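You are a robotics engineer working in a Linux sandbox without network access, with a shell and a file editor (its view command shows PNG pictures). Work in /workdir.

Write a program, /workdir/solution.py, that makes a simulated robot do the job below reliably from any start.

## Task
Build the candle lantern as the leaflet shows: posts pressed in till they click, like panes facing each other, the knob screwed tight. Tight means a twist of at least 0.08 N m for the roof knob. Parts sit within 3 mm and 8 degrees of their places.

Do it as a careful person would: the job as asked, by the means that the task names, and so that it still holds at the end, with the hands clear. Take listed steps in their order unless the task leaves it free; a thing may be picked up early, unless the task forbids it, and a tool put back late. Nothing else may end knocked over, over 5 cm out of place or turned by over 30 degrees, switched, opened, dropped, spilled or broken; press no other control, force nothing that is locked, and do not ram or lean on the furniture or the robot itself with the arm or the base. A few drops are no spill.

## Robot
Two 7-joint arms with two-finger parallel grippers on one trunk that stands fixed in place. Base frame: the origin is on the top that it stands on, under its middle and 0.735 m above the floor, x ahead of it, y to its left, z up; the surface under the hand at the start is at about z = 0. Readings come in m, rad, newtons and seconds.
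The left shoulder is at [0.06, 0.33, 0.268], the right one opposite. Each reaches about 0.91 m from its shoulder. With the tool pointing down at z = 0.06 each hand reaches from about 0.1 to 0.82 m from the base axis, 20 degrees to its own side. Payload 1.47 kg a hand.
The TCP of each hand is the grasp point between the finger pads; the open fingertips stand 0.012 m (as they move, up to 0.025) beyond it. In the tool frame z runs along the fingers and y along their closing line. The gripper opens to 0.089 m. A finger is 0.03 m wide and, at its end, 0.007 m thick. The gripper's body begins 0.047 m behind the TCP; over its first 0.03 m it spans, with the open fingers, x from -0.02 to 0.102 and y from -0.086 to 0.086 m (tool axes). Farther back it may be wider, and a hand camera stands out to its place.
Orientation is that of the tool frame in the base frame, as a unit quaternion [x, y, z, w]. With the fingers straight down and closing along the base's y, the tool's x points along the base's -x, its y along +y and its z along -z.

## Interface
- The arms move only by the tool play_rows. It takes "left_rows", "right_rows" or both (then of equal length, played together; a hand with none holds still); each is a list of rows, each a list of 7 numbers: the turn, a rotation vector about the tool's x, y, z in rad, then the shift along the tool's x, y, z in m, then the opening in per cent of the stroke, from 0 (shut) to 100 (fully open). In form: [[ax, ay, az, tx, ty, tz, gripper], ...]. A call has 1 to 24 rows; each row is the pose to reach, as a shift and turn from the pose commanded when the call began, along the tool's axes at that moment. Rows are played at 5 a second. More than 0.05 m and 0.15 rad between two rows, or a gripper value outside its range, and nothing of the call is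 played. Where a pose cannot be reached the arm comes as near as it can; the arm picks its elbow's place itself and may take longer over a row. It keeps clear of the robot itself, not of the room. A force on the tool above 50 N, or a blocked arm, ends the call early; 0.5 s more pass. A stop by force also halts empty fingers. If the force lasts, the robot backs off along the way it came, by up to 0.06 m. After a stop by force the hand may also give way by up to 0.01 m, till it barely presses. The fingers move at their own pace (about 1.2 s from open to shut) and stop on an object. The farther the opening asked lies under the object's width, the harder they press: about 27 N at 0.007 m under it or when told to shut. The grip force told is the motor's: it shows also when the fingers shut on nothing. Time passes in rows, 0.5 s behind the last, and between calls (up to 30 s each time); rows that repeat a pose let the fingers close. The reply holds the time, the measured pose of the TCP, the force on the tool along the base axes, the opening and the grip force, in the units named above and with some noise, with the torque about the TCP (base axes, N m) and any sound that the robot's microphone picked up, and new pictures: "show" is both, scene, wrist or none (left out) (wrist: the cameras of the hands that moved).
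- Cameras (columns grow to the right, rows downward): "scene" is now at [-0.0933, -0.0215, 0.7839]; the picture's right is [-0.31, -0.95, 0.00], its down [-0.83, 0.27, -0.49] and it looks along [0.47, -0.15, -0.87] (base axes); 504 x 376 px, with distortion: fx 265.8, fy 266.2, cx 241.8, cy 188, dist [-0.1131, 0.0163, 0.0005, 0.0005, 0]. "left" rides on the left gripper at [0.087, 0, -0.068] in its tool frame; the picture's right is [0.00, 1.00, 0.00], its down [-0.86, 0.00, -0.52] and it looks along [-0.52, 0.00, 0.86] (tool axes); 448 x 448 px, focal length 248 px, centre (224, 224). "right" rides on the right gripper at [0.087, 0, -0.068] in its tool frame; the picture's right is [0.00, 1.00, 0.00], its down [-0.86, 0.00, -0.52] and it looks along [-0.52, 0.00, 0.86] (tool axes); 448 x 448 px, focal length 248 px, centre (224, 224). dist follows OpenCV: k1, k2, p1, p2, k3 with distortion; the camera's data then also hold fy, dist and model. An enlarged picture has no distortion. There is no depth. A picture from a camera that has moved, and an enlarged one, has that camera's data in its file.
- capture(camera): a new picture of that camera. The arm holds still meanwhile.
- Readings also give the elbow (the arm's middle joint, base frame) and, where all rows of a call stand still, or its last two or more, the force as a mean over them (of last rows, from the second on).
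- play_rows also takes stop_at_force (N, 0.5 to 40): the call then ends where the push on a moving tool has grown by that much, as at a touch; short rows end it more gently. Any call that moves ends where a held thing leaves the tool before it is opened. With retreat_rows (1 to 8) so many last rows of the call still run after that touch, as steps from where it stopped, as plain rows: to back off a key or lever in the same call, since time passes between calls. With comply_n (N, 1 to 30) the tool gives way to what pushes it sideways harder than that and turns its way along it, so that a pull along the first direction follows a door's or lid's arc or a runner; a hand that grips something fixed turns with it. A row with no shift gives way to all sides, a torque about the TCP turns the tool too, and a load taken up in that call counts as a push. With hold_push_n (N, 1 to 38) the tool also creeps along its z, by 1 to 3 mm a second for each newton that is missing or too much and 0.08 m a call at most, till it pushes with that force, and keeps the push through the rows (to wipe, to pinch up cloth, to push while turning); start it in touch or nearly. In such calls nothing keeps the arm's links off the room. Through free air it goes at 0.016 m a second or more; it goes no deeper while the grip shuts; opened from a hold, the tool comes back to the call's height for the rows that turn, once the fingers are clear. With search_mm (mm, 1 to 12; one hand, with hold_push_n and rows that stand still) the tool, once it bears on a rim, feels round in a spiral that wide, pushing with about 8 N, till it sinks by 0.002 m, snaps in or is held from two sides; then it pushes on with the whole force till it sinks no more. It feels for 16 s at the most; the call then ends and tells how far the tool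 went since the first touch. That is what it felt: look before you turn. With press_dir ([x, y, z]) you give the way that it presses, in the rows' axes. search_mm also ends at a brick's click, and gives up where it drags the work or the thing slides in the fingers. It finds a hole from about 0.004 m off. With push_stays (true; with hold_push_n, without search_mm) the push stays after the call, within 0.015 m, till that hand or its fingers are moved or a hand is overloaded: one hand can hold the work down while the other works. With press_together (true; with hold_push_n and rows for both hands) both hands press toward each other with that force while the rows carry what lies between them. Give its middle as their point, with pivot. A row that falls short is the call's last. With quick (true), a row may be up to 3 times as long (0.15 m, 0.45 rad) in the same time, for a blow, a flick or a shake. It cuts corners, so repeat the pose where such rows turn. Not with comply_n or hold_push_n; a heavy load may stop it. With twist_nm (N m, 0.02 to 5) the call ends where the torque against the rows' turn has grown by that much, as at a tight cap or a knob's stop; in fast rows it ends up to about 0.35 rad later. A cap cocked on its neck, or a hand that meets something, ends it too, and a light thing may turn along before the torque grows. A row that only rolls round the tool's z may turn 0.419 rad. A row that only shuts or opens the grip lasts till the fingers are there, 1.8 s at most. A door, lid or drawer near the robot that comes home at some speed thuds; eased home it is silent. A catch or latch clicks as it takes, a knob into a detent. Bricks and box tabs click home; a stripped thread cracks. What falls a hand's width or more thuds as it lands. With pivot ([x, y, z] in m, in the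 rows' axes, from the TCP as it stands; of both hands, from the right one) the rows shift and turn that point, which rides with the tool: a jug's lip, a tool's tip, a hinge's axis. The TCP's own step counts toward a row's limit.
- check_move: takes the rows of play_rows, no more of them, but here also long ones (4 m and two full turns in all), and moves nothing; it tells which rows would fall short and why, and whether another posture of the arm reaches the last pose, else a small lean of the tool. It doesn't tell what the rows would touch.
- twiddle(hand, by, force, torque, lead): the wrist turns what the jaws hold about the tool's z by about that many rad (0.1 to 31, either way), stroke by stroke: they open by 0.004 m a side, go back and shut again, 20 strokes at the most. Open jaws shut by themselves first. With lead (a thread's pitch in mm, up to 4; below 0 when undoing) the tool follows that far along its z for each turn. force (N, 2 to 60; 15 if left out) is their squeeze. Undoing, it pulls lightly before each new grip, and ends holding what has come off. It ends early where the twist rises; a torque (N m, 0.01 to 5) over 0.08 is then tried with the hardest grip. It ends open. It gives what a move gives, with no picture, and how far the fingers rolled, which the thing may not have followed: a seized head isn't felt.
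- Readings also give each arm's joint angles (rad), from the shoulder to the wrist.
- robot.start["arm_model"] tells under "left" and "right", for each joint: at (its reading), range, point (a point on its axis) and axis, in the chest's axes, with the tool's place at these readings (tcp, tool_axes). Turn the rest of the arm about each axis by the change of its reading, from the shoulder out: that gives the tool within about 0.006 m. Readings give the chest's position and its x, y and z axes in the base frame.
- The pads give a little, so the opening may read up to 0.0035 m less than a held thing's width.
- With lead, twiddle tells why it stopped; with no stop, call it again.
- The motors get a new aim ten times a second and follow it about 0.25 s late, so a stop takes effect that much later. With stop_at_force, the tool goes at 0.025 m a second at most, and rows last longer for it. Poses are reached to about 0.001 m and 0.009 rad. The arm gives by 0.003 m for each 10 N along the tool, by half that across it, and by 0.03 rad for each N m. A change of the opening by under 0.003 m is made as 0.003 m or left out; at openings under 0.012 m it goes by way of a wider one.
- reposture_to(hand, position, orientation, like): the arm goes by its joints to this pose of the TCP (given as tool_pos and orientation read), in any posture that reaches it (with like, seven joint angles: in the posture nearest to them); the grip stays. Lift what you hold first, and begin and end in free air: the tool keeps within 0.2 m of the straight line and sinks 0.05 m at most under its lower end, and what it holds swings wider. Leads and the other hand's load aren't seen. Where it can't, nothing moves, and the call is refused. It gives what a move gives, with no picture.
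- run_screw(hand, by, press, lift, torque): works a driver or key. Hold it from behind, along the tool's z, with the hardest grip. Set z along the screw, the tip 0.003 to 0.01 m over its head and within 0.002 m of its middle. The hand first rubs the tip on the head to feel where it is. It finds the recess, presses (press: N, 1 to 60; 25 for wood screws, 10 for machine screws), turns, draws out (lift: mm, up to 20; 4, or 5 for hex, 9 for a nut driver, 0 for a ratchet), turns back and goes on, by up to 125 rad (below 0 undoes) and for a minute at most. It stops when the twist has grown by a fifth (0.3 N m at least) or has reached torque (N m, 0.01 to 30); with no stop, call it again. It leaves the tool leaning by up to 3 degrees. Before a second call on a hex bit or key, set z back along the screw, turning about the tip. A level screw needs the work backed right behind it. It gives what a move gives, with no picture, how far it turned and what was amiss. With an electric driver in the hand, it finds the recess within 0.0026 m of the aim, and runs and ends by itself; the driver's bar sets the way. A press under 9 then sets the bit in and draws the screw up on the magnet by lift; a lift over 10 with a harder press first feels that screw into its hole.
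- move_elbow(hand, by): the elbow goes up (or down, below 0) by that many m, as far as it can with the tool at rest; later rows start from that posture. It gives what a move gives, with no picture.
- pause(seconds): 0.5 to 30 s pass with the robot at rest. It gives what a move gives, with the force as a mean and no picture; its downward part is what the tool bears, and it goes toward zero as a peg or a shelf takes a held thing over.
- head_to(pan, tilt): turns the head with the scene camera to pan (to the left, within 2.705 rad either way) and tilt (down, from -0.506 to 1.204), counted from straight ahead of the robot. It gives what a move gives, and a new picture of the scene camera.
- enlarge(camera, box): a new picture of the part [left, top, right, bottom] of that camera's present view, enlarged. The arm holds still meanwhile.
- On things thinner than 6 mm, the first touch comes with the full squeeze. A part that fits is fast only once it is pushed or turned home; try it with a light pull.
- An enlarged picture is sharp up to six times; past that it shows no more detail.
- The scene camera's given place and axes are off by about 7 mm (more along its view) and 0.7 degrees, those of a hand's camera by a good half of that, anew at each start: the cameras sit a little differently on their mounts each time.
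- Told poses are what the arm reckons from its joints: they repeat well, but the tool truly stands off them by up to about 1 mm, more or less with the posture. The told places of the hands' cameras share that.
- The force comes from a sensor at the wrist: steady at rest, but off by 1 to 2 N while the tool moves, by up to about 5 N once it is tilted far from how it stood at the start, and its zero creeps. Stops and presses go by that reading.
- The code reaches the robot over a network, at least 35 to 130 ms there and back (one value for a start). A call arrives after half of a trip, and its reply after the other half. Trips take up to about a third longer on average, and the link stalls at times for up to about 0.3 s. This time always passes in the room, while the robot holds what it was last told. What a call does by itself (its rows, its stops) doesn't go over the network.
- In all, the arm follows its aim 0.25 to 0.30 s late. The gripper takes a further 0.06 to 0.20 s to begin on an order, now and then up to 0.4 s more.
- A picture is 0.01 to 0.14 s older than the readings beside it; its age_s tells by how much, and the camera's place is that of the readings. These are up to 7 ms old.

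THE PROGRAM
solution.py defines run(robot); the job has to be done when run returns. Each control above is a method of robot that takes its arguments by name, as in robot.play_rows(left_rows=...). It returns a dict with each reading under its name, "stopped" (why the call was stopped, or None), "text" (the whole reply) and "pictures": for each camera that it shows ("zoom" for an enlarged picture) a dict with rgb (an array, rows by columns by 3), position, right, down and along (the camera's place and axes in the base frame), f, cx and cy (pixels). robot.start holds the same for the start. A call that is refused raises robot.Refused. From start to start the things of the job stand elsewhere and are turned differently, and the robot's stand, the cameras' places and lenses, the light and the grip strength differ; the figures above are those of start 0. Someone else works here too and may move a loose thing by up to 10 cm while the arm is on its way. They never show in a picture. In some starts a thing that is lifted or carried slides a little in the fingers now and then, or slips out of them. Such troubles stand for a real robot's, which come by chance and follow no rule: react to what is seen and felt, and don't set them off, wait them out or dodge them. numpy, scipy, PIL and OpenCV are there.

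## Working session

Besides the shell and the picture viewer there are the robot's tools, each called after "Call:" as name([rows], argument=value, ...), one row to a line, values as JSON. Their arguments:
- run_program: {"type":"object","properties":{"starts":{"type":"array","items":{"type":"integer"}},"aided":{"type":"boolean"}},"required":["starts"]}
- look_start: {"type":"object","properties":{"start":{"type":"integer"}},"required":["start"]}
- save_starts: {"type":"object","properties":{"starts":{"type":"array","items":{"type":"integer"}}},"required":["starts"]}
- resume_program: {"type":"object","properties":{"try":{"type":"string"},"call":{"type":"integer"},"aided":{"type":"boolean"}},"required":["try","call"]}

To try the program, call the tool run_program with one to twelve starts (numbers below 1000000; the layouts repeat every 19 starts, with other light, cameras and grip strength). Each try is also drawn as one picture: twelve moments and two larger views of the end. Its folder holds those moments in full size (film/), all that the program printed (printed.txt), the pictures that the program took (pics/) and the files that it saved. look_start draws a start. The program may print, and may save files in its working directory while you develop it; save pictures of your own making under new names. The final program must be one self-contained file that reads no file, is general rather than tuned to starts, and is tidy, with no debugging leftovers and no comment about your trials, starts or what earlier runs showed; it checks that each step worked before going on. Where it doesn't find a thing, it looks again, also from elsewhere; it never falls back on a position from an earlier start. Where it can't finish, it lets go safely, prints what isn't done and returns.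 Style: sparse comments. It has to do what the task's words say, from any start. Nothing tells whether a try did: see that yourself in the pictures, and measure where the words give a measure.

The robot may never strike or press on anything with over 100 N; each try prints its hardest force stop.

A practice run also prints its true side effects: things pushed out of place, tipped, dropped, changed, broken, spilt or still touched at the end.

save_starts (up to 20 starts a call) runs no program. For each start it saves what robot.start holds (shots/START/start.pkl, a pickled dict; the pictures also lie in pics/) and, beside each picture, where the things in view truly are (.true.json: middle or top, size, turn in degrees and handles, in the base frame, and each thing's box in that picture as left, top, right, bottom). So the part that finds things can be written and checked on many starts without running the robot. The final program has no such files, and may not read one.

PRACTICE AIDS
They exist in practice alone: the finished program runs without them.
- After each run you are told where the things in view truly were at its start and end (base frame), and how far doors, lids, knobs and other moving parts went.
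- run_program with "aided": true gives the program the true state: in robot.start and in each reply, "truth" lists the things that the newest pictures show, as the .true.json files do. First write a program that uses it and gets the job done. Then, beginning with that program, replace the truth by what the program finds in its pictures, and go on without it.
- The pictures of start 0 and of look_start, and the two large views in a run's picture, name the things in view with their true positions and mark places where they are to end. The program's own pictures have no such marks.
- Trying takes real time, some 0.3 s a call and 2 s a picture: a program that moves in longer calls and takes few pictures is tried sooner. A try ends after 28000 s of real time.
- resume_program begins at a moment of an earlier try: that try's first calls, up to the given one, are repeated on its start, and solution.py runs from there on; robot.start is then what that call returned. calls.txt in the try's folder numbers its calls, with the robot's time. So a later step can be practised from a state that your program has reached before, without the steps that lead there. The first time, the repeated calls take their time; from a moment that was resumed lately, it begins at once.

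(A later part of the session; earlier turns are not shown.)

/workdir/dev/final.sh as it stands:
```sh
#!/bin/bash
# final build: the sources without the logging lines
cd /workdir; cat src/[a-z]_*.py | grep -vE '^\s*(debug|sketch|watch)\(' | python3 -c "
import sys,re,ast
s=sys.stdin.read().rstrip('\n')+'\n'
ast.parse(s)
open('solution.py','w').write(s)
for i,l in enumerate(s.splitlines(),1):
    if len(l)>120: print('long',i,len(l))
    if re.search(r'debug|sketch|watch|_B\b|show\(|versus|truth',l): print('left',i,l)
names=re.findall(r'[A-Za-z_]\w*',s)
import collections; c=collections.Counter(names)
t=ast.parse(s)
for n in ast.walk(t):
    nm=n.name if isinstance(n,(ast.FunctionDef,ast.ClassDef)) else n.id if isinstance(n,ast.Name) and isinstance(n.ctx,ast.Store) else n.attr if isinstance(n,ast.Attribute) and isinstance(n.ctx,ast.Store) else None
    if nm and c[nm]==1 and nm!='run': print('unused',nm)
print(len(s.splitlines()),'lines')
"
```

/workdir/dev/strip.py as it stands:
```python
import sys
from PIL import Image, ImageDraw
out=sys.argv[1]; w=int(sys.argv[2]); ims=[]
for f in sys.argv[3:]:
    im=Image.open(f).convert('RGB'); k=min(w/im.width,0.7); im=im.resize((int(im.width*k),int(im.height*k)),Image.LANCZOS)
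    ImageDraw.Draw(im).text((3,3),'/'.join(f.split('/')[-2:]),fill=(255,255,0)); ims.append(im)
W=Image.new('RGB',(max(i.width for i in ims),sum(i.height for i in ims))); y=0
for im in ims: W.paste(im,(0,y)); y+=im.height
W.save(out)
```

Call:
run_program(starts=[240,241,242,243,244,245,246,247,248,249], aided=true)

```text
start 240: the program ran to its end; ended at 1752 s after 863 calls; force stops 0; side effects: none; picture: runs/038_start240/film.png
truly, at the start (base frame, m): red candle middle [0.335, -0.05, 0.018], turned 0.0 degrees; orange lantern pane middle [0.62, -0.092, 0.059], turned 0.0 degrees; orange lantern pane middle [0.735, 0.038, 0.059], turned 0.0 degrees; white lantern pane middle [0.735, -0.092, 0.059], turned 0.0 degrees; white lantern pane middle [0.62, 0.038, 0.059], turned 0.0 degrees; lantern roof middle [0.2, -0.08, 0.035], turned 0.0 degrees; lantern post middle [0.16, 0.055, 0.071], turned 0.0 degrees; lantern post middle [0.22, 0.055, 0.071], turned 0.0 degrees; lantern post middle [0.28, 0.055, 0.071], turned 0.0 degrees; lantern post middle [0.34, 0.055, 0.071], turned 0.0 degrees; roof knob middle [0.139, 0.106, 0.025], turned -52.0 degrees; lantern base middle [0.46, -0.03, 0.022], turned 0.0 degrees; green work board middle [0.46, -0.02, 0.014], turned 0.0 degrees; lantern leaflet middle [0.775, 0.25, 0.133], turned -1.0 degrees
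truly, at the end (base frame, m): red candle middle [0.46, -0.03, 0.038], turned -23.0 degrees; orange lantern pane middle [0.461, 0.012, 0.079], turned 0.0 degrees; orange lantern pane middle [0.46, -0.072, 0.079], turned 180.0 degrees; white lantern pane middle [0.503, -0.031, 0.079], turned -90.0 degrees; white lantern pane middle [0.418, -0.03, 0.079], turned 90.0 degrees; lantern roof middle [0.46, -0.03, 0.155], turned 1.0 degrees; lantern post middle [0.418, -0.072, 0.077], turned -90.0 degrees; lantern post middle [0.503, 0.012, 0.077], turned -90.0 degrees; lantern post middle [0.419, 0.012, 0.077], turned 0.0 degrees; lantern post middle [0.502, -0.072, 0.077], turned -1.0 degrees; roof knob middle [0.46, -0.03, 0.187], turned -160.0 degrees
orange pane:3; orange pane:2; white pane:2; white pane:2; roof:2
The lantern is built.

start 241: the program ran to its end; ended at 1852 s after 904 calls; force stops 0; side effects: none; picture: runs/038_start241/film.png
truly, at the start (base frame, m): red candle middle [0.288, 0.138, 0.015], turned 77.0 degrees; orange lantern pane middle [0.62, -0.092, 0.059], turned 0.0 degrees; orange lantern pane middle [0.735, 0.038, 0.059], turned 0.0 degrees; white lantern pane middle [0.735, -0.092, 0.059], turned 0.0 degrees; white lantern pane middle [0.62, 0.038, 0.059], turned 0.0 degrees; lantern roof middle [0.2, -0.08, 0.035], turned 0.0 degrees; lantern post middle [0.16, 0.055, 0.071], turned 0.0 degrees; lantern post middle [0.22, 0.055, 0.071], turned 0.0 degrees; lantern post middle [0.28, 0.055, 0.071], turned 0.0 degrees; lantern post middle [0.34, 0.055, 0.071], turned 0.0 degrees; roof knob middle [0.565, 0.212, 0.013], turned -35.0 degrees; lantern base middle [0.46, -0.03, 0.022], turned 0.0 degrees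; green work board middle [0.46, -0.02, 0.014], turned 0.0 degrees
truly, at the end (base frame, m): red candle middle [0.46, -0.031, 0.038], turned 89.0 degrees; orange lantern pane middle [0.461, 0.011, 0.079], turned -180.0 degrees; orange lantern pane middle [0.461, -0.073, 0.079], turned 0.0 degrees; white lantern pane middle [0.502, -0.031, 0.079], turned -90.0 degrees; white lantern pane middle [0.418, -0.03, 0.079], turned 90.0 degrees; lantern roof middle [0.461, -0.031, 0.155], turned 1.0 degrees; lantern post middle [0.418, -0.072, 0.077], turned -90.0 degrees; lantern post middle [0.502, 0.012, 0.077], turned -1.0 degrees; lantern post middle [0.418, 0.012, 0.077], turned 0.0 degrees; lantern post middle [0.502, -0.072, 0.077], turned 0.0 degrees; roof knob middle [0.461, -0.031, 0.187], turned 131.0 degrees
orange pane:2; orange pane:2; white pane:2; white pane:5; roof:3; knob:3
The lantern is built.

start 242: the program ran to its end; ended at 1256 s after 661 calls; force stops 0; side effects: none; picture: runs/038_start242/film.png
truly, at the start (base frame, m): red candle middle [0.335, -0.05, 0.018], turned 0.0 degrees; orange lantern pane middle [0.62, -0.092, 0.059], turned 0.0 degrees; orange lantern pane middle [0.735, 0.038, 0.059], turned 0.0 degrees; white lantern pane middle [0.735, -0.092, 0.059], turned 0.0 degrees; white lantern pane middle [0.62, 0.038, 0.059], turned 0.0 degrees; lantern roof middle [0.2, -0.08, 0.035], turned 0.0 degrees; lantern post middle [0.16, 0.055, 0.071], turned 0.0 degrees; lantern post middle [0.22, 0.055, 0.071], turned 0.0 degrees; lantern post middle [0.28, 0.055, 0.071], turned 0.0 degrees; lantern post middle [0.34, 0.055, 0.071], turned 0.0 degrees; roof knob middle [0.331, 0.213, 0.016], turned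 -116.0 degrees; lantern base middle [0.46, -0.03, 0.022], turned 0.0 degrees; green work board middle [0.46, -0.02, 0.014], turned 0.0 degrees; lantern leaflet middle [0.738, 0.264, 0.133], turned 0.0 degrees
truly, at the end (base frame, m): red candle middle [0.46, -0.029, 0.038], turned 23.0 degrees; orange lantern pane middle [0.502, -0.029, 0.079], turned -90.0 degrees; orange lantern pane middle [0.418, -0.03, 0.079], turned -90.0 degrees; white lantern pane middle [0.46, 0.012, 0.079], turned 0.0 degrees; white lantern pane middle [0.46, -0.072, 0.079], turned 0.0 degrees; lantern roof middle [0.46, -0.03, 0.155], turned 1.0 degrees; lantern post middle [0.418, 0.012, 0.077], turned 0.0 degrees; lantern post middle [0.502, 0.012, 0.077], turned 0.0 degrees; lantern post middle [0.418, -0.072, 0.077], turned 0.0 degrees; lantern post middle [0.502, -0.072, 0.077], turned 0.0 degrees; roof knob middle [0.46, -0.03, 0.187], turned -145.0 degrees
orange pane:2; orange pane:2; white pane:2
The lantern is built.

start 243: the program ran to its end; ended at 2095 s after 1059 calls; force stops 0; side effects: none; picture: runs/038_start243/film.png
truly, at the start (base frame, m): red candle middle [0.539, 0.121, 0.018], turned -87.0 degrees; orange lantern pane middle [0.62, -0.092, 0.059], turned 0.0 degrees; orange lantern pane middle [0.735, 0.038, 0.059], turned 0.0 degrees; white lantern pane middle [0.735, -0.092, 0.059], turned 0.0 degrees; white lantern pane middle [0.62, 0.038, 0.059], turned 0.0 degrees; lantern roof middle [0.2, -0.08, 0.035], turned 0.0 degrees; lantern post middle [0.16, 0.055, 0.071], turned 0.0 degrees; lantern post middle [0.22, 0.055, 0.071], turned 0.0 degrees; lantern post middle [0.28, 0.055, 0.071], turned 0.0 degrees;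 lantern post middle [0.34, 0.055, 0.071], turned 0.0 degrees; roof knob middle [0.325, -0.13, 0.025], turned 0.0 degrees; lantern base middle [0.46, -0.03, 0.022], turned 0.0 degrees; green work board middle [0.46, -0.02, 0.014], turned 0.0 degrees
truly, at the end (base frame, m): red candle middle [0.459, -0.031, 0.038], turned -106.0 degrees; orange lantern pane middle [0.46, -0.073, 0.079], turned 0.0 degrees; orange lantern pane middle [0.459, 0.012, 0.079], turned -180.0 degrees; white lantern pane middle [0.639, -0.064, 0.024], turned 82.0 degrees; white lantern pane middle [0.417, -0.031, 0.079], turned 90.0 degrees; lantern roof middle [0.2, -0.08, 0.035], turned 0.0 degrees; lantern post middle [0.417, 0.011, 0.077], turned 1.0 degrees; lantern post middle [0.418, -0.073, 0.077], turned 1.0 degrees; lantern post middle [0.501, 0.012, 0.077], turned 1.0 degrees; lantern post middle [0.502, -0.072, 0.077], turned 1.0 degrees; roof knob middle [0.325, -0.13, 0.025], turned 0.0 degrees
orange pane:6; orange pane:6; white pane:2; white pane:9 FAILED
Stopped: the white pane could not be fitted.
Not done: white pane, roof, knob.

start 244: the program ran to its end; ended at 1540 s after 763 calls; force stops 0; side effects: none; picture: runs/038_start244/film.png
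truly, at the start (base frame, m): red candle middle [0.381, 0.185, 0.009], turned 98.0 degrees; orange lantern pane middle [0.62, -0.092, 0.059], turned 0.0 degrees; orange lantern pane middle [0.735, 0.038, 0.059], turned 0.0 degrees; white lantern pane middle [0.735, -0.092, 0.059], turned 0.0 degrees; white lantern pane middle [0.62, 0.038, 0.059], turned 0.0 degrees; lantern roof middle [0.2, -0.08, 0.035], turned 0.0 degrees; lantern post middle [0.16, 0.055, 0.071], turned 0.0 degrees; lantern post middle [0.22, 0.055, 0.071], turned 0.0 degrees; lantern post middle [0.28, 0.055, 0.071], turned 0.0 degrees; lantern post middle [0.34, 0.055, 0.071], turned 0.0 degrees; roof knob middle [0.325, -0.13, 0.025], turned 0.0 degrees; lantern base middle [0.46, -0.03, 0.022], turned 0.0 degrees; green work board middle [0.46, -0.02, 0.014], turned 0.0 degrees; lantern leaflet middle [0.793, 0.261, 0.133], turned -5.0 degrees
truly, at the end (base frame, m): red candle middle [0.459, -0.031, 0.038], turned 81.0 degrees; orange lantern pane middle [0.502, -0.031, 0.079], turned -90.0 degrees; orange lantern pane middle [0.418, -0.03, 0.079], turned 90.0 degrees; white lantern pane middle [0.459, -0.073, 0.079], turned 0.0 degrees; white lantern pane middle [0.46, 0.012, 0.079], turned -180.0 degrees; lantern roof middle [0.459, -0.031, 0.155], turned 1.0 degrees; lantern post middle [0.418, 0.012, 0.077], turned 0.0 degrees; lantern post middle [0.418, -0.072, 0.077], turned 0.0 degrees; lantern post middle [0.502, 0.012, 0.077], turned 0.0 degrees; lantern post middle [0.502, -0.072, 0.077], turned 0.0 degrees; roof knob middle [0.459, -0.031, 0.187], turned 11.0 degrees
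orange pane:2; orange pane:2; white pane:2; white pane:2; roof:2
The lantern is built.

start 245: the program ran to its end; ended at 1542 s after 778 calls; force stops 0; side effects: none; picture: runs/038_start245/film.png
truly, at the start (base frame, m): red candle middle [0.412, 0.137, 0.015], turned -24.0 degrees; orange lantern pane middle [0.62, -0.092, 0.059], turned 0.0 degrees; orange lantern pane middle [0.735, 0.038, 0.059], turned 0.0 degrees; white lantern pane middle [0.735, -0.092, 0.059], turned 0.0 degrees; white lantern pane middle [0.62, 0.038, 0.059], turned 0.0 degrees; lantern roof middle [0.2, -0.08, 0.035], turned 0.0 degrees; lantern post middle [0.16, 0.055, 0.071], turned 0.0 degrees; lantern post middle [0.22, 0.055, 0.071], turned 0.0 degrees; lantern post middle [0.28, 0.055, 0.071], turned 0.0 degrees; lantern post middle [0.34, 0.055, 0.071], turned 0.0 degrees; roof knob middle [0.299, 0.113, 0.025], turned -108.0 degrees; lantern base middle [0.46, -0.03, 0.022], turned 0.0 degrees; green work board middle [0.46, -0.02, 0.014], turned 0.0 degrees; lantern leaflet middle [0.81, 0.269, 0.133], turned 2.0 degrees
truly, at the end (base frame, m): red candle middle [0.46, -0.029, 0.038], turned -96.0 degrees; orange lantern pane middle [0.46, 0.012, 0.079], turned 0.0 degrees; orange lantern pane middle [0.461, -0.072, 0.079], turned 0.0 degrees; white lantern pane middle [0.502, -0.03, 0.079], turned -90.0 degrees; white lantern pane middle [0.418, -0.03, 0.079], turned -90.0 degrees; lantern roof middle [0.461, -0.029, 0.155], turned 1.0 degrees; lantern post middle [0.418, 0.012, 0.077], turned 0.0 degrees; lantern post middle [0.419, -0.072, 0.077], turned 0.0 degrees; lantern post middle [0.502, 0.012, 0.077], turned 0.0 degrees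; lantern post middle [0.503, -0.072, 0.077], turned 0.0 degrees; roof knob middle [0.461, -0.029, 0.187], turned -133.0 degrees
orange pane:3; orange pane:2; white pane:3; white pane:2
The lantern is built.

start 246: the program ran to its end; ended at 957 s after 492 calls; force stops 0; side effects: none; picture: runs/038_start246/film.png
truly, at the start (base frame, m): red candle middle [0.335, -0.05, 0.018], turned 0.0 degrees; orange lantern pane middle [0.62, -0.092, 0.059], turned 0.0 degrees; orange lantern pane middle [0.735, 0.038, 0.059], turned 0.0 degrees; white lantern pane middle [0.735, -0.092, 0.059], turned 0.0 degrees; white lantern pane middle [0.62, 0.038, 0.059], turned 0.0 degrees; lantern roof middle [0.338, 0.156, 0.033], turned -6.0 degrees; lantern post middle [0.16, 0.055, 0.071], turned 0.0 degrees; lantern post middle [0.22, 0.055, 0.071], turned 0.0 degrees; lantern post middle [0.28, 0.055, 0.071], turned 0.0 degrees; lantern post middle [0.34, 0.055, 0.071], turned 0.0 degrees; roof knob middle [0.325, -0.13, 0.025], turned 0.0 degrees; lantern base middle [0.46, -0.03, 0.022], turned 0.0 degrees; green work board middle [0.46, -0.02, 0.014], turned 0.0 degrees
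truly, at the end (base frame, m): red candle middle [0.459, -0.03, 0.038], turned 15.0 degrees; orange lantern pane middle [0.46, 0.011, 0.079], turned 0.0 degrees; orange lantern pane middle [0.633, 0.056, 0.055], turned 0.0 degrees; white lantern pane middle [0.735, -0.093, 0.058], turned 0.0 degrees; white lantern pane middle [0.62, 0.037, 0.058], turned 0.0 degrees; lantern roof middle [0.338, 0.156, 0.032], turned -6.0 degrees; lantern post middle [0.418, 0.012, 0.077], turned 0.0 degrees; lantern post middle [0.502, 0.012, 0.077], turned 90.0 degrees; lantern post middle [0.418, -0.072, 0.077], turned 0.0 degrees; lantern post middle [0.502, -0.072, 0.077], turned 0.0 degrees; roof knob middle [0.325, -0.13, 0.025], turned 0.0 degrees
orange pane:2; orange pane:9 FAILED
Stopped: the orange pane could not be fitted.
Not done: orange pane, white pane, white pane, roof, knob.

start 247: the program ran to its end; ended at 1510 s after 750 calls; force stops 0; side effects: none; picture: runs/038_start247/film.png
truly, at the start (base frame, m): red candle middle [0.385, -0.05, 0.018], turned 0.0 degrees; orange lantern pane middle [0.67, -0.092, 0.059], turned 0.0 degrees; orange lantern pane middle [0.785, 0.038, 0.059], turned 0.0 degrees; white lantern pane middle [0.785, -0.092, 0.059], turned 0.0 degrees; white lantern pane middle [0.67, 0.038, 0.059], turned 0.0 degrees; lantern roof middle [0.25, -0.08, 0.035], turned 0.0 degrees; lantern post middle [0.21, 0.055, 0.071], turned 0.0 degrees; lantern post middle [0.27, 0.055, 0.071], turned 0.0 degrees; lantern post middle [0.33, 0.055, 0.071], turned 0.0 degrees; lantern post middle [0.39, 0.055, 0.071], turned 0.0 degrees; roof knob middle [0.375, -0.13, 0.025], turned 0.0 degrees; lantern base middle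 [0.51, -0.03, 0.022], turned 0.0 degrees; green work board middle [0.51, -0.02, 0.014], turned 0.0 degrees
truly, at the end (base frame, m): red candle middle [0.51, -0.03, 0.038], turned -3.0 degrees; orange lantern pane middle [0.51, 0.012, 0.079], turned 0.0 degrees; orange lantern pane middle [0.51, -0.072, 0.079], turned 0.0 degrees; white lantern pane middle [0.552, -0.031, 0.079], turned -90.0 degrees; white lantern pane middle [0.469, -0.03, 0.079], turned -90.0 degrees; lantern roof middle [0.51, -0.03, 0.155], turned 1.0 degrees; lantern post middle [0.468, 0.012, 0.077], turned 0.0 degrees; lantern post middle [0.552, 0.012, 0.077], turned 90.0 degrees; lantern post middle [0.468, -0.072, 0.077], turned 0.0 degrees; lantern post middle [0.552, -0.072, 0.077], turned 0.0 degrees; roof knob middle [0.51, -0.03, 0.187], turned 5.0 degrees
orange pane:2; white pane:2; white pane:4
The lantern is built.

start 248: the program ran to its end; ended at 1313 s after 562 calls; force stops 0; side effects: none; picture: runs/038_start248/film.png
truly, at the start (base frame, m): red candle middle [0.207, 0.115, 0.018], turned -81.0 degrees; orange lantern pane middle [0.62, -0.092, 0.059], turned 0.0 degrees; orange lantern pane middle [0.735, 0.038, 0.059], turned 0.0 degrees; white lantern pane middle [0.735, -0.092, 0.059], turned 0.0 degrees; white lantern pane middle [0.62, 0.038, 0.059], turned 0.0 degrees; lantern roof middle [0.2, -0.08, 0.035], turned 0.0 degrees; lantern post middle [0.16, 0.055, 0.071], turned 0.0 degrees; lantern post middle [0.22, 0.055, 0.071], turned 0.0 degrees; lantern post middle [0.28, 0.055, 0.071], turned 0.0 degrees; lantern post middle [0.34, 0.055, 0.071], turned 0.0 degrees; roof knob middle [0.359, 0.186, 0.016], turned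 -4.0 degrees; lantern base middle [0.46, -0.03, 0.022], turned 0.0 degrees; green work board middle [0.46, -0.02, 0.014], turned 0.0 degrees; lantern leaflet middle [0.751, 0.265, 0.133], turned 1.0 degrees
truly, at the end (base frame, m): red candle middle [0.459, -0.031, 0.038], turned 180.0 degrees; orange lantern pane middle [0.554, 0.053, 0.021], turned -179.0 degrees; orange lantern pane middle [0.78, 0.062, 0.022], turned 46.0 degrees; white lantern pane middle [0.735, -0.092, 0.059], turned 0.0 degrees; white lantern pane middle [0.631, 0.043, 0.058], turned 0.0 degrees; lantern roof middle [0.2, -0.08, 0.035], turned 0.0 degrees; lantern post middle [0.418, -0.072, 0.077], turned -91.0 degrees; lantern post middle [0.502, -0.073, 0.077], turned -90.0 degrees; lantern post middle [0.502, 0.011, 0.077], turned -1.0 degrees; lantern post middle [0.418, 0.012, 0.077], turned 0.0 degrees; roof knob middle [0.359, 0.186, 0.016], turned -4.0 degrees
orange pane:9 FAILED; orange pane:3 FAILED
Stopped: the orange pane could not be fitted.
Not done: orange pane, orange pane, white pane, white pane, roof, knob.

start 249: the program ran to its end; ended at 1297 s after 686 calls; force stops 0; side effects: none; picture: runs/038_start249/film.png
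truly, at the start (base frame, m): red candle middle [0.414, 0.107, 0.018], turned 86.0 degrees; orange lantern pane middle [0.62, -0.092, 0.059], turned 0.0 degrees; orange lantern pane middle [0.735, 0.038, 0.059], turned 0.0 degrees; white lantern pane middle [0.735, -0.092, 0.059], turned 0.0 degrees; white lantern pane middle [0.62, 0.038, 0.059], turned 0.0 degrees; lantern roof middle [0.2, -0.08, 0.035], turned 0.0 degrees; lantern post middle [0.16, 0.055, 0.071], turned 0.0 degrees; lantern post middle [0.22, 0.055, 0.071], turned 0.0 degrees; lantern post middle [0.28, 0.055, 0.071], turned 0.0 degrees; lantern post middle [0.34, 0.055, 0.071], turned 0.0 degrees; roof knob middle [0.368, 0.222, 0.016], turned -75.0 degrees; lantern base middle [0.46, -0.03, 0.022], turned 0.0 degrees; green work board middle [0.46, -0.02, 0.014], turned 0.0 degrees; lantern leaflet middle [0.807, 0.269, 0.133], turned 3.0 degrees
truly, at the end (base frame, m): red candle middle [0.46, -0.029, 0.038], turned 78.0 degrees; orange lantern pane middle [0.459, 0.011, 0.079], turned 0.0 degrees; orange lantern pane middle [0.46, -0.073, 0.079], turned 0.0 degrees; white lantern pane middle [0.417, -0.03, 0.079], turned 90.0 degrees; white lantern pane middle [0.501, -0.03, 0.079], turned -90.0 degrees; lantern roof middle [0.46, -0.031, 0.155], turned 1.0 degrees; lantern post middle [0.418, 0.012, 0.077], turned 0.0 degrees; lantern post middle [0.502, -0.072, 0.077], turned 0.0 degrees; lantern post middle [0.418, -0.072, 0.077], turned 0.0 degrees; lantern post middle [0.502, 0.012, 0.077], turned 0.0 degrees; roof knob middle [0.46, -0.031, 0.187], turned -97.0 degrees
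candle:2; orange pane:2; orange pane:2; white pane:2
The lantern is built.
```

```bash
cd /workdir && dev/final.sh && W=1100 dev/lg2.sh 038_start243 038_start246 038_start248 | head -c 9000
```

```text
1814 lines
=== 038_start243
orange pane | k021 [0.62 -0.092 0.059] tilt 2 e [-0.3 -0.4 -0.4] tilt 2 | L fit | !DROP [ 0.54 -0.09 0.23] | k023 lost [0.436 -0.042 0.03] tilt 88 e [-155.2 133.8 19.7] tilt 99 | !was not found
orange pane | k024 [0.735 0.037 0.059] tilt 2 e [-0.4 -1. -0.3] tilt 2 | L fit | !DROP [0.64 0.08 0.33] | k025 lost [0.64 0.079 0.059] tilt 2 e [-113.7 64.5 34.7] tilt 90 | !was not found
orange pane | k026 [0.754 0.015 0.023] tilt 89 e [-0.1 0.3 -0.7] tilt 90 | R stage | k029 [0.726 -0.021 0.021] tilt 85 e [-0.8 -0.6 0.6] tilt 85 | R stage | k032 [0.717 -0.028 0.011] tilt 89 e [-0.8 -0.4 -0.3] tilt 90 | R stage | k034 [0.688 -0.041 0.011] tilt 90 e [0. -0.6 0.1] tilt 90 | R stage
orange pane | k041 lost [0.449 -0.04 0.035] tilt 91 e [-9.8 -51.5 -43.8] tilt 0 | !was not found | k041 lost [0.449 -0.04 0.014] tilt 91 e [-9.8 -51.5 -65.4] tilt 0 | !was not found | ...
white pane | k060 [0.735 -0.094 0.059] tilt 3 e [-0.3 -0.7 0.7] tilt 4 | R fit | !DROP [ 0.73 -0.09 0.22] | k062 [0.657 -0.056 0.021] tilt 89 e [0.1 -0.7 0.4] tilt 90 | L stage | k064 [0.642 -0.05 0.021] tilt 90 e [-0.7 -0.3 0.] tilt 90 | R stage | k065 [0.638 -0.064 0.016] tilt 90 e [-1.1 -2.2 -7.3] tilt 90 | R stage | !the fingers met something on their way to  | !slipped out | k070 [0.638 -0.065 0.024] tilt 90 e [-0.9 -1. -0.2] tilt 90 | R stage | !the fingers met something on their way to  | ...
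=== 038_start246
orange pane | k030 [0.735 0.038 0.059] tilt 2 e [-0.4 -0.1 -0.4] tilt 2 | L fit | !DROP [0.61 0.1 0.37] | k032 [0.633 0.056 0.055] tilt 23 e [0.3 0.1 0.2] tilt 23 | !no hand can get at  | k033 [0.633 0.056 0.055] tilt 23 e [-0.1 0.2 0.1] tilt 23 | !no hand can get at  | ...
=== 038_start248
orange pane | k021 [0.62 -0.092 0.059] tilt 2 e [0.5 -0.3 -0.3] tilt 2 | R fit | !DROP [ 0.62 -0.09 0.27] | k023 [0.626 -0.088 0.059] tilt 4 e [0. -0.6 0.6] tilt 4 | L fit | !slipped out
orange pane | k025 [0.735 0.038 0.059] tilt 2 e [0.2 -0.2 -0.4] tilt 2 | L fit | !DROP [0.67 0.06 0.29] | k028 [0.788 0.041 0.023] tilt 76 e [0.1 -0.5 0.5] tilt 104 | L stage | k030 [0.781 0.061 0.023] tilt 90 e [0.1 -0. 0.7] tilt 90 | !no hand can get at 
orange pane | k031 [0.566 0.002 0.02] tilt 89 e [0.8 -0.8 0.4] tilt 90 | L stage | k032 [0.548 -0.003 0.016] tilt 89 e [-9.6 -2.6 -6.3] tilt 90 | L stage | k033 [0.547 0.012 0.015] tilt 89 e [-10. -1.5 -6.1] tilt 90 | L stage | k035 [0.552 0.042 0.021] tilt 89 e [0.6 0.1 0.1] tilt 90 | L stage | k038 [0.553 0.03 0.021] tilt 90 e [0.6 -0.6 0.] tilt 90 | L stage | k040 [0.553 0.044 0.021] tilt 89 e [0.6 -0. -0.] tilt 90 | R stage | k042 [0.55 0.055 0.022] tilt 90 e [-0.2 0.3 0.5] tilt 90 | L stage
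```

```bash
cd /workdir && python3 dev/strip.py v/a.png 1000 runs/038_start243/k070*.jpg runs/038_start246/k033*.jpg runs/038_start248/k030*.jpg runs/038_start248/k031*.jpg runs/038_start248/k033*.jpg runs/038_start248/k042*.jpg; for r in 243 248; do echo == $r; grep -E "touch|slid \[|LOC .*pane|TROUBLE|plan .*pane|gripped" runs/038_start$r/log.txt | tail -n 34 | cut -c1-150; done
```

```text
== 243
1392 1907 TROUBLE DROP white pane [0.61 0.03 0.22]
1463 1975   LOC white pane  [ 0.629 -0.024  0.011] tilt 89 TRUE off [-0.6  0.2 -0.3] tilt 90
1463 1975   plan white pane right cost 5.93 STAGE hand over p [-0.  17.3 45. ] rv [ 69.3  69.3 -69.3] -> table p [420. -40. 250.] rv [ -0.   68.9 166.
1481 1993    gripped 0.0737 15.6 [ 2.1   0.2   2.7   0.01 -0.21 -0.03]
1506 2034    gripped 0.0033 25.2 [-0.3  -0.6   0.3   0.04 -0.19 -0.12]
1580 2137   LOC white pane  [ 0.735 -0.094  0.059] tilt 3 TRUE off [-0.3 -0.7  0.7] tilt 4
1580 2138   plan white pane right cost 0.92 final p [ 1.8  0.  80.9] rv [  -0.  -171.4   -0. ] -> base p [42.  0. 20.] rv [ 0.  0. 90.]
1595 2148    gripped 0.0029 25.0 [ 0.1  -0.1  -0.5  -0.02  0.    0.05]
1599 2155 TROUBLE DROP white pane [ 0.73 -0.09  0.22]
1675 2222   LOC white pane  [ 0.657 -0.056  0.021] tilt 89 TRUE off [ 0.1 -0.7  0.4] tilt 90
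1675 2225   plan white pane left cost 11.20 STAGE slide p [ -8.   28.8 -11.4] rv [   0.   144.9 -106.8] -> table p [691.2 -63.6  10.5] rv [ 65.3 -75.2
1687 2233    touch False rise -1.0 [ 0.4  0.3  0.4 -0.   0.  -0. ] [-0.31 -0.46 -5.05 -0.08 -0.27  0.06]
1692 2238    slid [0.19 0.28 0.63 0.16 0.32 0.25] [ 0.7 -0.5  0.3  0.1  0.   0. ]
1737 2271   LOC white pane  [ 0.642 -0.05   0.021] tilt 90 TRUE off [-0.7 -0.3  0. ] tilt 90
1737 2282   plan white pane right cost 12.78 STAGE slide p [-48.4  28.8  49.5] rv [ -17.8 -118.   118. ] -> table p [684.9 -74.1  10.5] rv [ 63.4 -77.
1759 2299    touch True rise -1.1 [ 0.3 -0.4  0.3  0.   0.1  0. ] [ 0.5  -0.57 -0.55 -0.17 -0.13 -0.03]
1764 2308    slid [ 0.16 -0.51  1.84  0.19  0.06 -0.25] [1.  1.8 1.8 0.  0.1 0. ]
1775 2318   LOC white pane  [ 0.638 -0.064  0.016] tilt 90 TRUE off [-1.1 -2.2 -7.3] tilt 90
1775 2319   plan white pane right cost 6.07 STAGE hand over p [ 0.  17.3 18. ] rv [ 69.3 -69.3  69.3] -> table p [420. -40. 250.] rv [ -0.   68.9 166.
1790 2332    gripped 0.0728 17.6 [-0.4   1.2   3.1  -0.07  0.08 -0.05]
1809 2361 TROUBLE the fingers met something on their way to the white pane
1834 2396 TROUBLE the white pane slipped out
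1896 2451   LOC white pane  [ 0.638 -0.065  0.024] tilt 90 TRUE off [-0.9 -1.  -0.2] tilt 90
1896 2451   plan white pane right cost 8.77 STAGE hand over p [46. -0.  3.] rv [-127.3    0.   127.3] -> table p [420. -40. 250.] rv [-35.2 -35.2 -84.
1920 2468 TROUBLE the fingers met something on their way to the white pane
1932 2478   LOC white pane  [ 0.638 -0.065  0.024] tilt 89 TRUE off [-1.1 -0.6 -0.2] tilt 90
1932 2478   plan white pane right cost 8.26 STAGE hand over p [46.  0.  3.] rv [ -0. -90.  -0.] -> table p [420. -40. 250.] rv [-35.2 -35.2 -84.9]
1956 2497 TROUBLE the fingers met something on their way to the white pane
1977 2515   LOC white pane  [ 0.638 -0.065  0.024] tilt 89 TRUE off [-0.8 -0.6 -0. ] tilt 90
1977 2516   plan white pane right cost 9.45 STAGE hand over p [46. -0.  3.] rv [-127.3    0.   127.3] -> table p [420. -40. 250.] rv [-35.2 -35.2 -84.
1993 2531 TROUBLE the fingers met something on their way to the white pane
2063 2599   LOC white pane  [ 0.638 -0.065  0.024] tilt 89 TRUE off [-0.9 -1.  -0.1] tilt 90
2063 2600   plan white pane right cost 10.53 STAGE hand over p [46.  0.  3.] rv [ -0. -90.  -0.] -> table p [420. -40. 250.] rv [-35.2 -35.2 -84.9]
2087 2617 TROUBLE the fingers met something on their way to the white pane
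== 248
 710 1029   LOC orange pane  [0.788 0.041 0.023] tilt 76 TRUE off [ 0.1 -0.5  0.5] tilt 104
 710 1048   plan orange pane left cost 13.39 STAGE slide p [-8.  28.3  2. ] rv [103.3 103.3 -38.9] -> table p [818.7  24.6  10.5] rv [ 54. -89. -89.]
 739 1065    touch False rise -1.0 [ 0.   0.1  0.  -0.   0.   0. ] [ 0.14 -0.37 -6.03  0.16  0.19 -0.28]
 744 1069    slid [-0.05 -0.05 -0.33  0.22  0.37 -0.08] [ 1.1 -0.8  1.6 -0.  -0.1  0. ]
 805 1117   LOC orange pane  [0.781 0.061 0.023] tilt 90 TRUE off [ 0.1 -0.   0.7] tilt 90
 805 1142 TROUBLE no hand can get at the orange pane
 832 1161   LOC orange pane  [0.566 0.002 0.02 ] tilt 89 TRUE off [ 0.8 -0.8  0.4] tilt 90
 832 1220   plan orange pane left cost 7.27 STAGE slide p [54.4 26.2 57.5] rv [ 71.4 -67.9  71.4] -> table p [540.2  47.2  10.5] rv [89.6 10.  10. ]
 876 1249    touch False rise -1.0 [-0.2 -0.1  0.   0.  -0.  -0. ] [ 0.01  0.07 -6.2   0.07  0.09 -0.09]
 881 1254    slid [ 0.16 -0.2  -0.58  0.49 -0.04  0.02] [ 0.1  0.6  1.8  0.   0.  -0. ]
 899 1274   LOC orange pane  [ 0.548 -0.003  0.016] tilt 89 TRUE off [-9.6 -2.6 -6.3] tilt 90
 899 1311   plan orange pane left cost 12.48 STAGE slide p [  8.   26.2 116.4] rv [ 67.2 -67.2  70.6] -> table p [534.1  60.1  10.5] rv [89.4 12.2 12.
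 939 1337    touch False rise -1.0 [ 0.   0.1 -0.2  0.  -0.   0. ] [ 0.    0.06 -5.94  0.06  0.1  -0.23]
 943 1342    slid [ 0.08 -0.13  0.72  0.23  0.13 -0.13] [ 0.5  0.2  0.  -0.   0.1  0. ]
 960 1362   LOC orange pane  [0.547 0.012 0.015] tilt 89 TRUE off [-10.   -1.5  -6.1] tilt 90
 960 1402   plan orange pane left cost 11.36 STAGE slide p [  8.   26.2 116.4] rv [87.1 -0.   0. ] -> table p [537.   90.   10.5] rv [89.7  9.1  9.1]
1004 1433    touch False rise -1.0 [-0.2 -0.7  1.8  0.1  0.   0. ] [-0.45 -0.63 -4.88 -0.2   0.02 -0.05]
1009 1442    slid [ 0.05  1.81 -0.98 -0.12  0.17  0.34] [-0.2 -1.9  2.9  0.1  0.   0. ]
1037 1467   LOC orange pane  [0.552 0.042 0.021] tilt 89 TRUE off [0.6 0.1 0.1] tilt 90
1037 1471   plan orange pane left cost 6.81 STAGE slide p [ -8.   26.2 -17.4] rv [92.9 -0.   0. ] -> table p [549.2  77.   10.5] rv [89.8  7.   7. ]
1056 1485    touch False rise -1.0 [ 0.1  0.2 -0.2 -0.   0.   0. ] [ 0.54  0.67 -5.72  0.14 -0.23  0.13]
1060 1490    slid [-0.76 -0.8   0.92  0.11  0.01 -0.1 ] [ 0.5  0.7  0.2 -0.1  0.1  0. ]
1128 1550   LOC orange pane  [0.553 0.03  0.021] tilt 90 TRUE off [ 0.6 -0.6  0. ] tilt 90
1128 1556   plan orange pane left cost 10.37 STAGE slide p [ -0.   26.2 116.4] rv [   0.   124.1 -130.4] -> table p [545.3  94.3  10.5] rv [89.8  7.2 
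1160 1577    touch False rise -1.0 [-0.1  0.1 -0.3 -0.  -0.  -0. ] [-0.57 -0.6  -6.45  0.35  0.13 -0.03]
1165 1582    slid [-0.84  1.79 -2.58  0.34  0.26 -0.01] [ 0.5 -1.7  3.9  0.   0.  -0. ]
1208 1619   LOC orange pane  [0.553 0.044 0.021] tilt 89 TRUE off [ 0.6 -0.  -0. ] tilt 90
1208 1628   plan orange pane right cost 13.43 STAGE slide p [ -8.   26.2 116.4] rv [   0.   124.1 -130.4] -> table p [549.1 108.1  10.5] rv [89.9  4.5
1227 1641    touch False rise -1.0 [ 0.   0.   0.3 -0.   0.  -0. ] [-0.4  -0.04 -5.73  0.23 -0.36 -0.08]
1232 1646    slid [-3.07  0.43 -5.07 -0.24  0.3  -0.07] [ 0.8 -2.   8.2  0.1  0.1 -0. ]
1271 1682   LOC orange pane  [0.55  0.055 0.022] tilt 90 TRUE off [-0.2  0.3  0.5] tilt 90
1271 1688   plan orange pane left cost 8.68 STAGE slide p [54.4 26.2 57.5] rv [ 67.2  70.6 -67.2] -> table p [566.7   3.5  10.5] rv [   2.6 -126.1 -12
1295 1705    touch False rise -1.0 [ 0.1  0.2 -0.3 -0.   0.   0. ] [ 0.07  0.18 -6.01  0.33 -0.03  0.49]
1300 1710    slid [ -0.03  -1.31 -10.98  -0.07  -3.71  -0.17] [-2.4  1.3  1.2 -0.   0.  -0. ]
```

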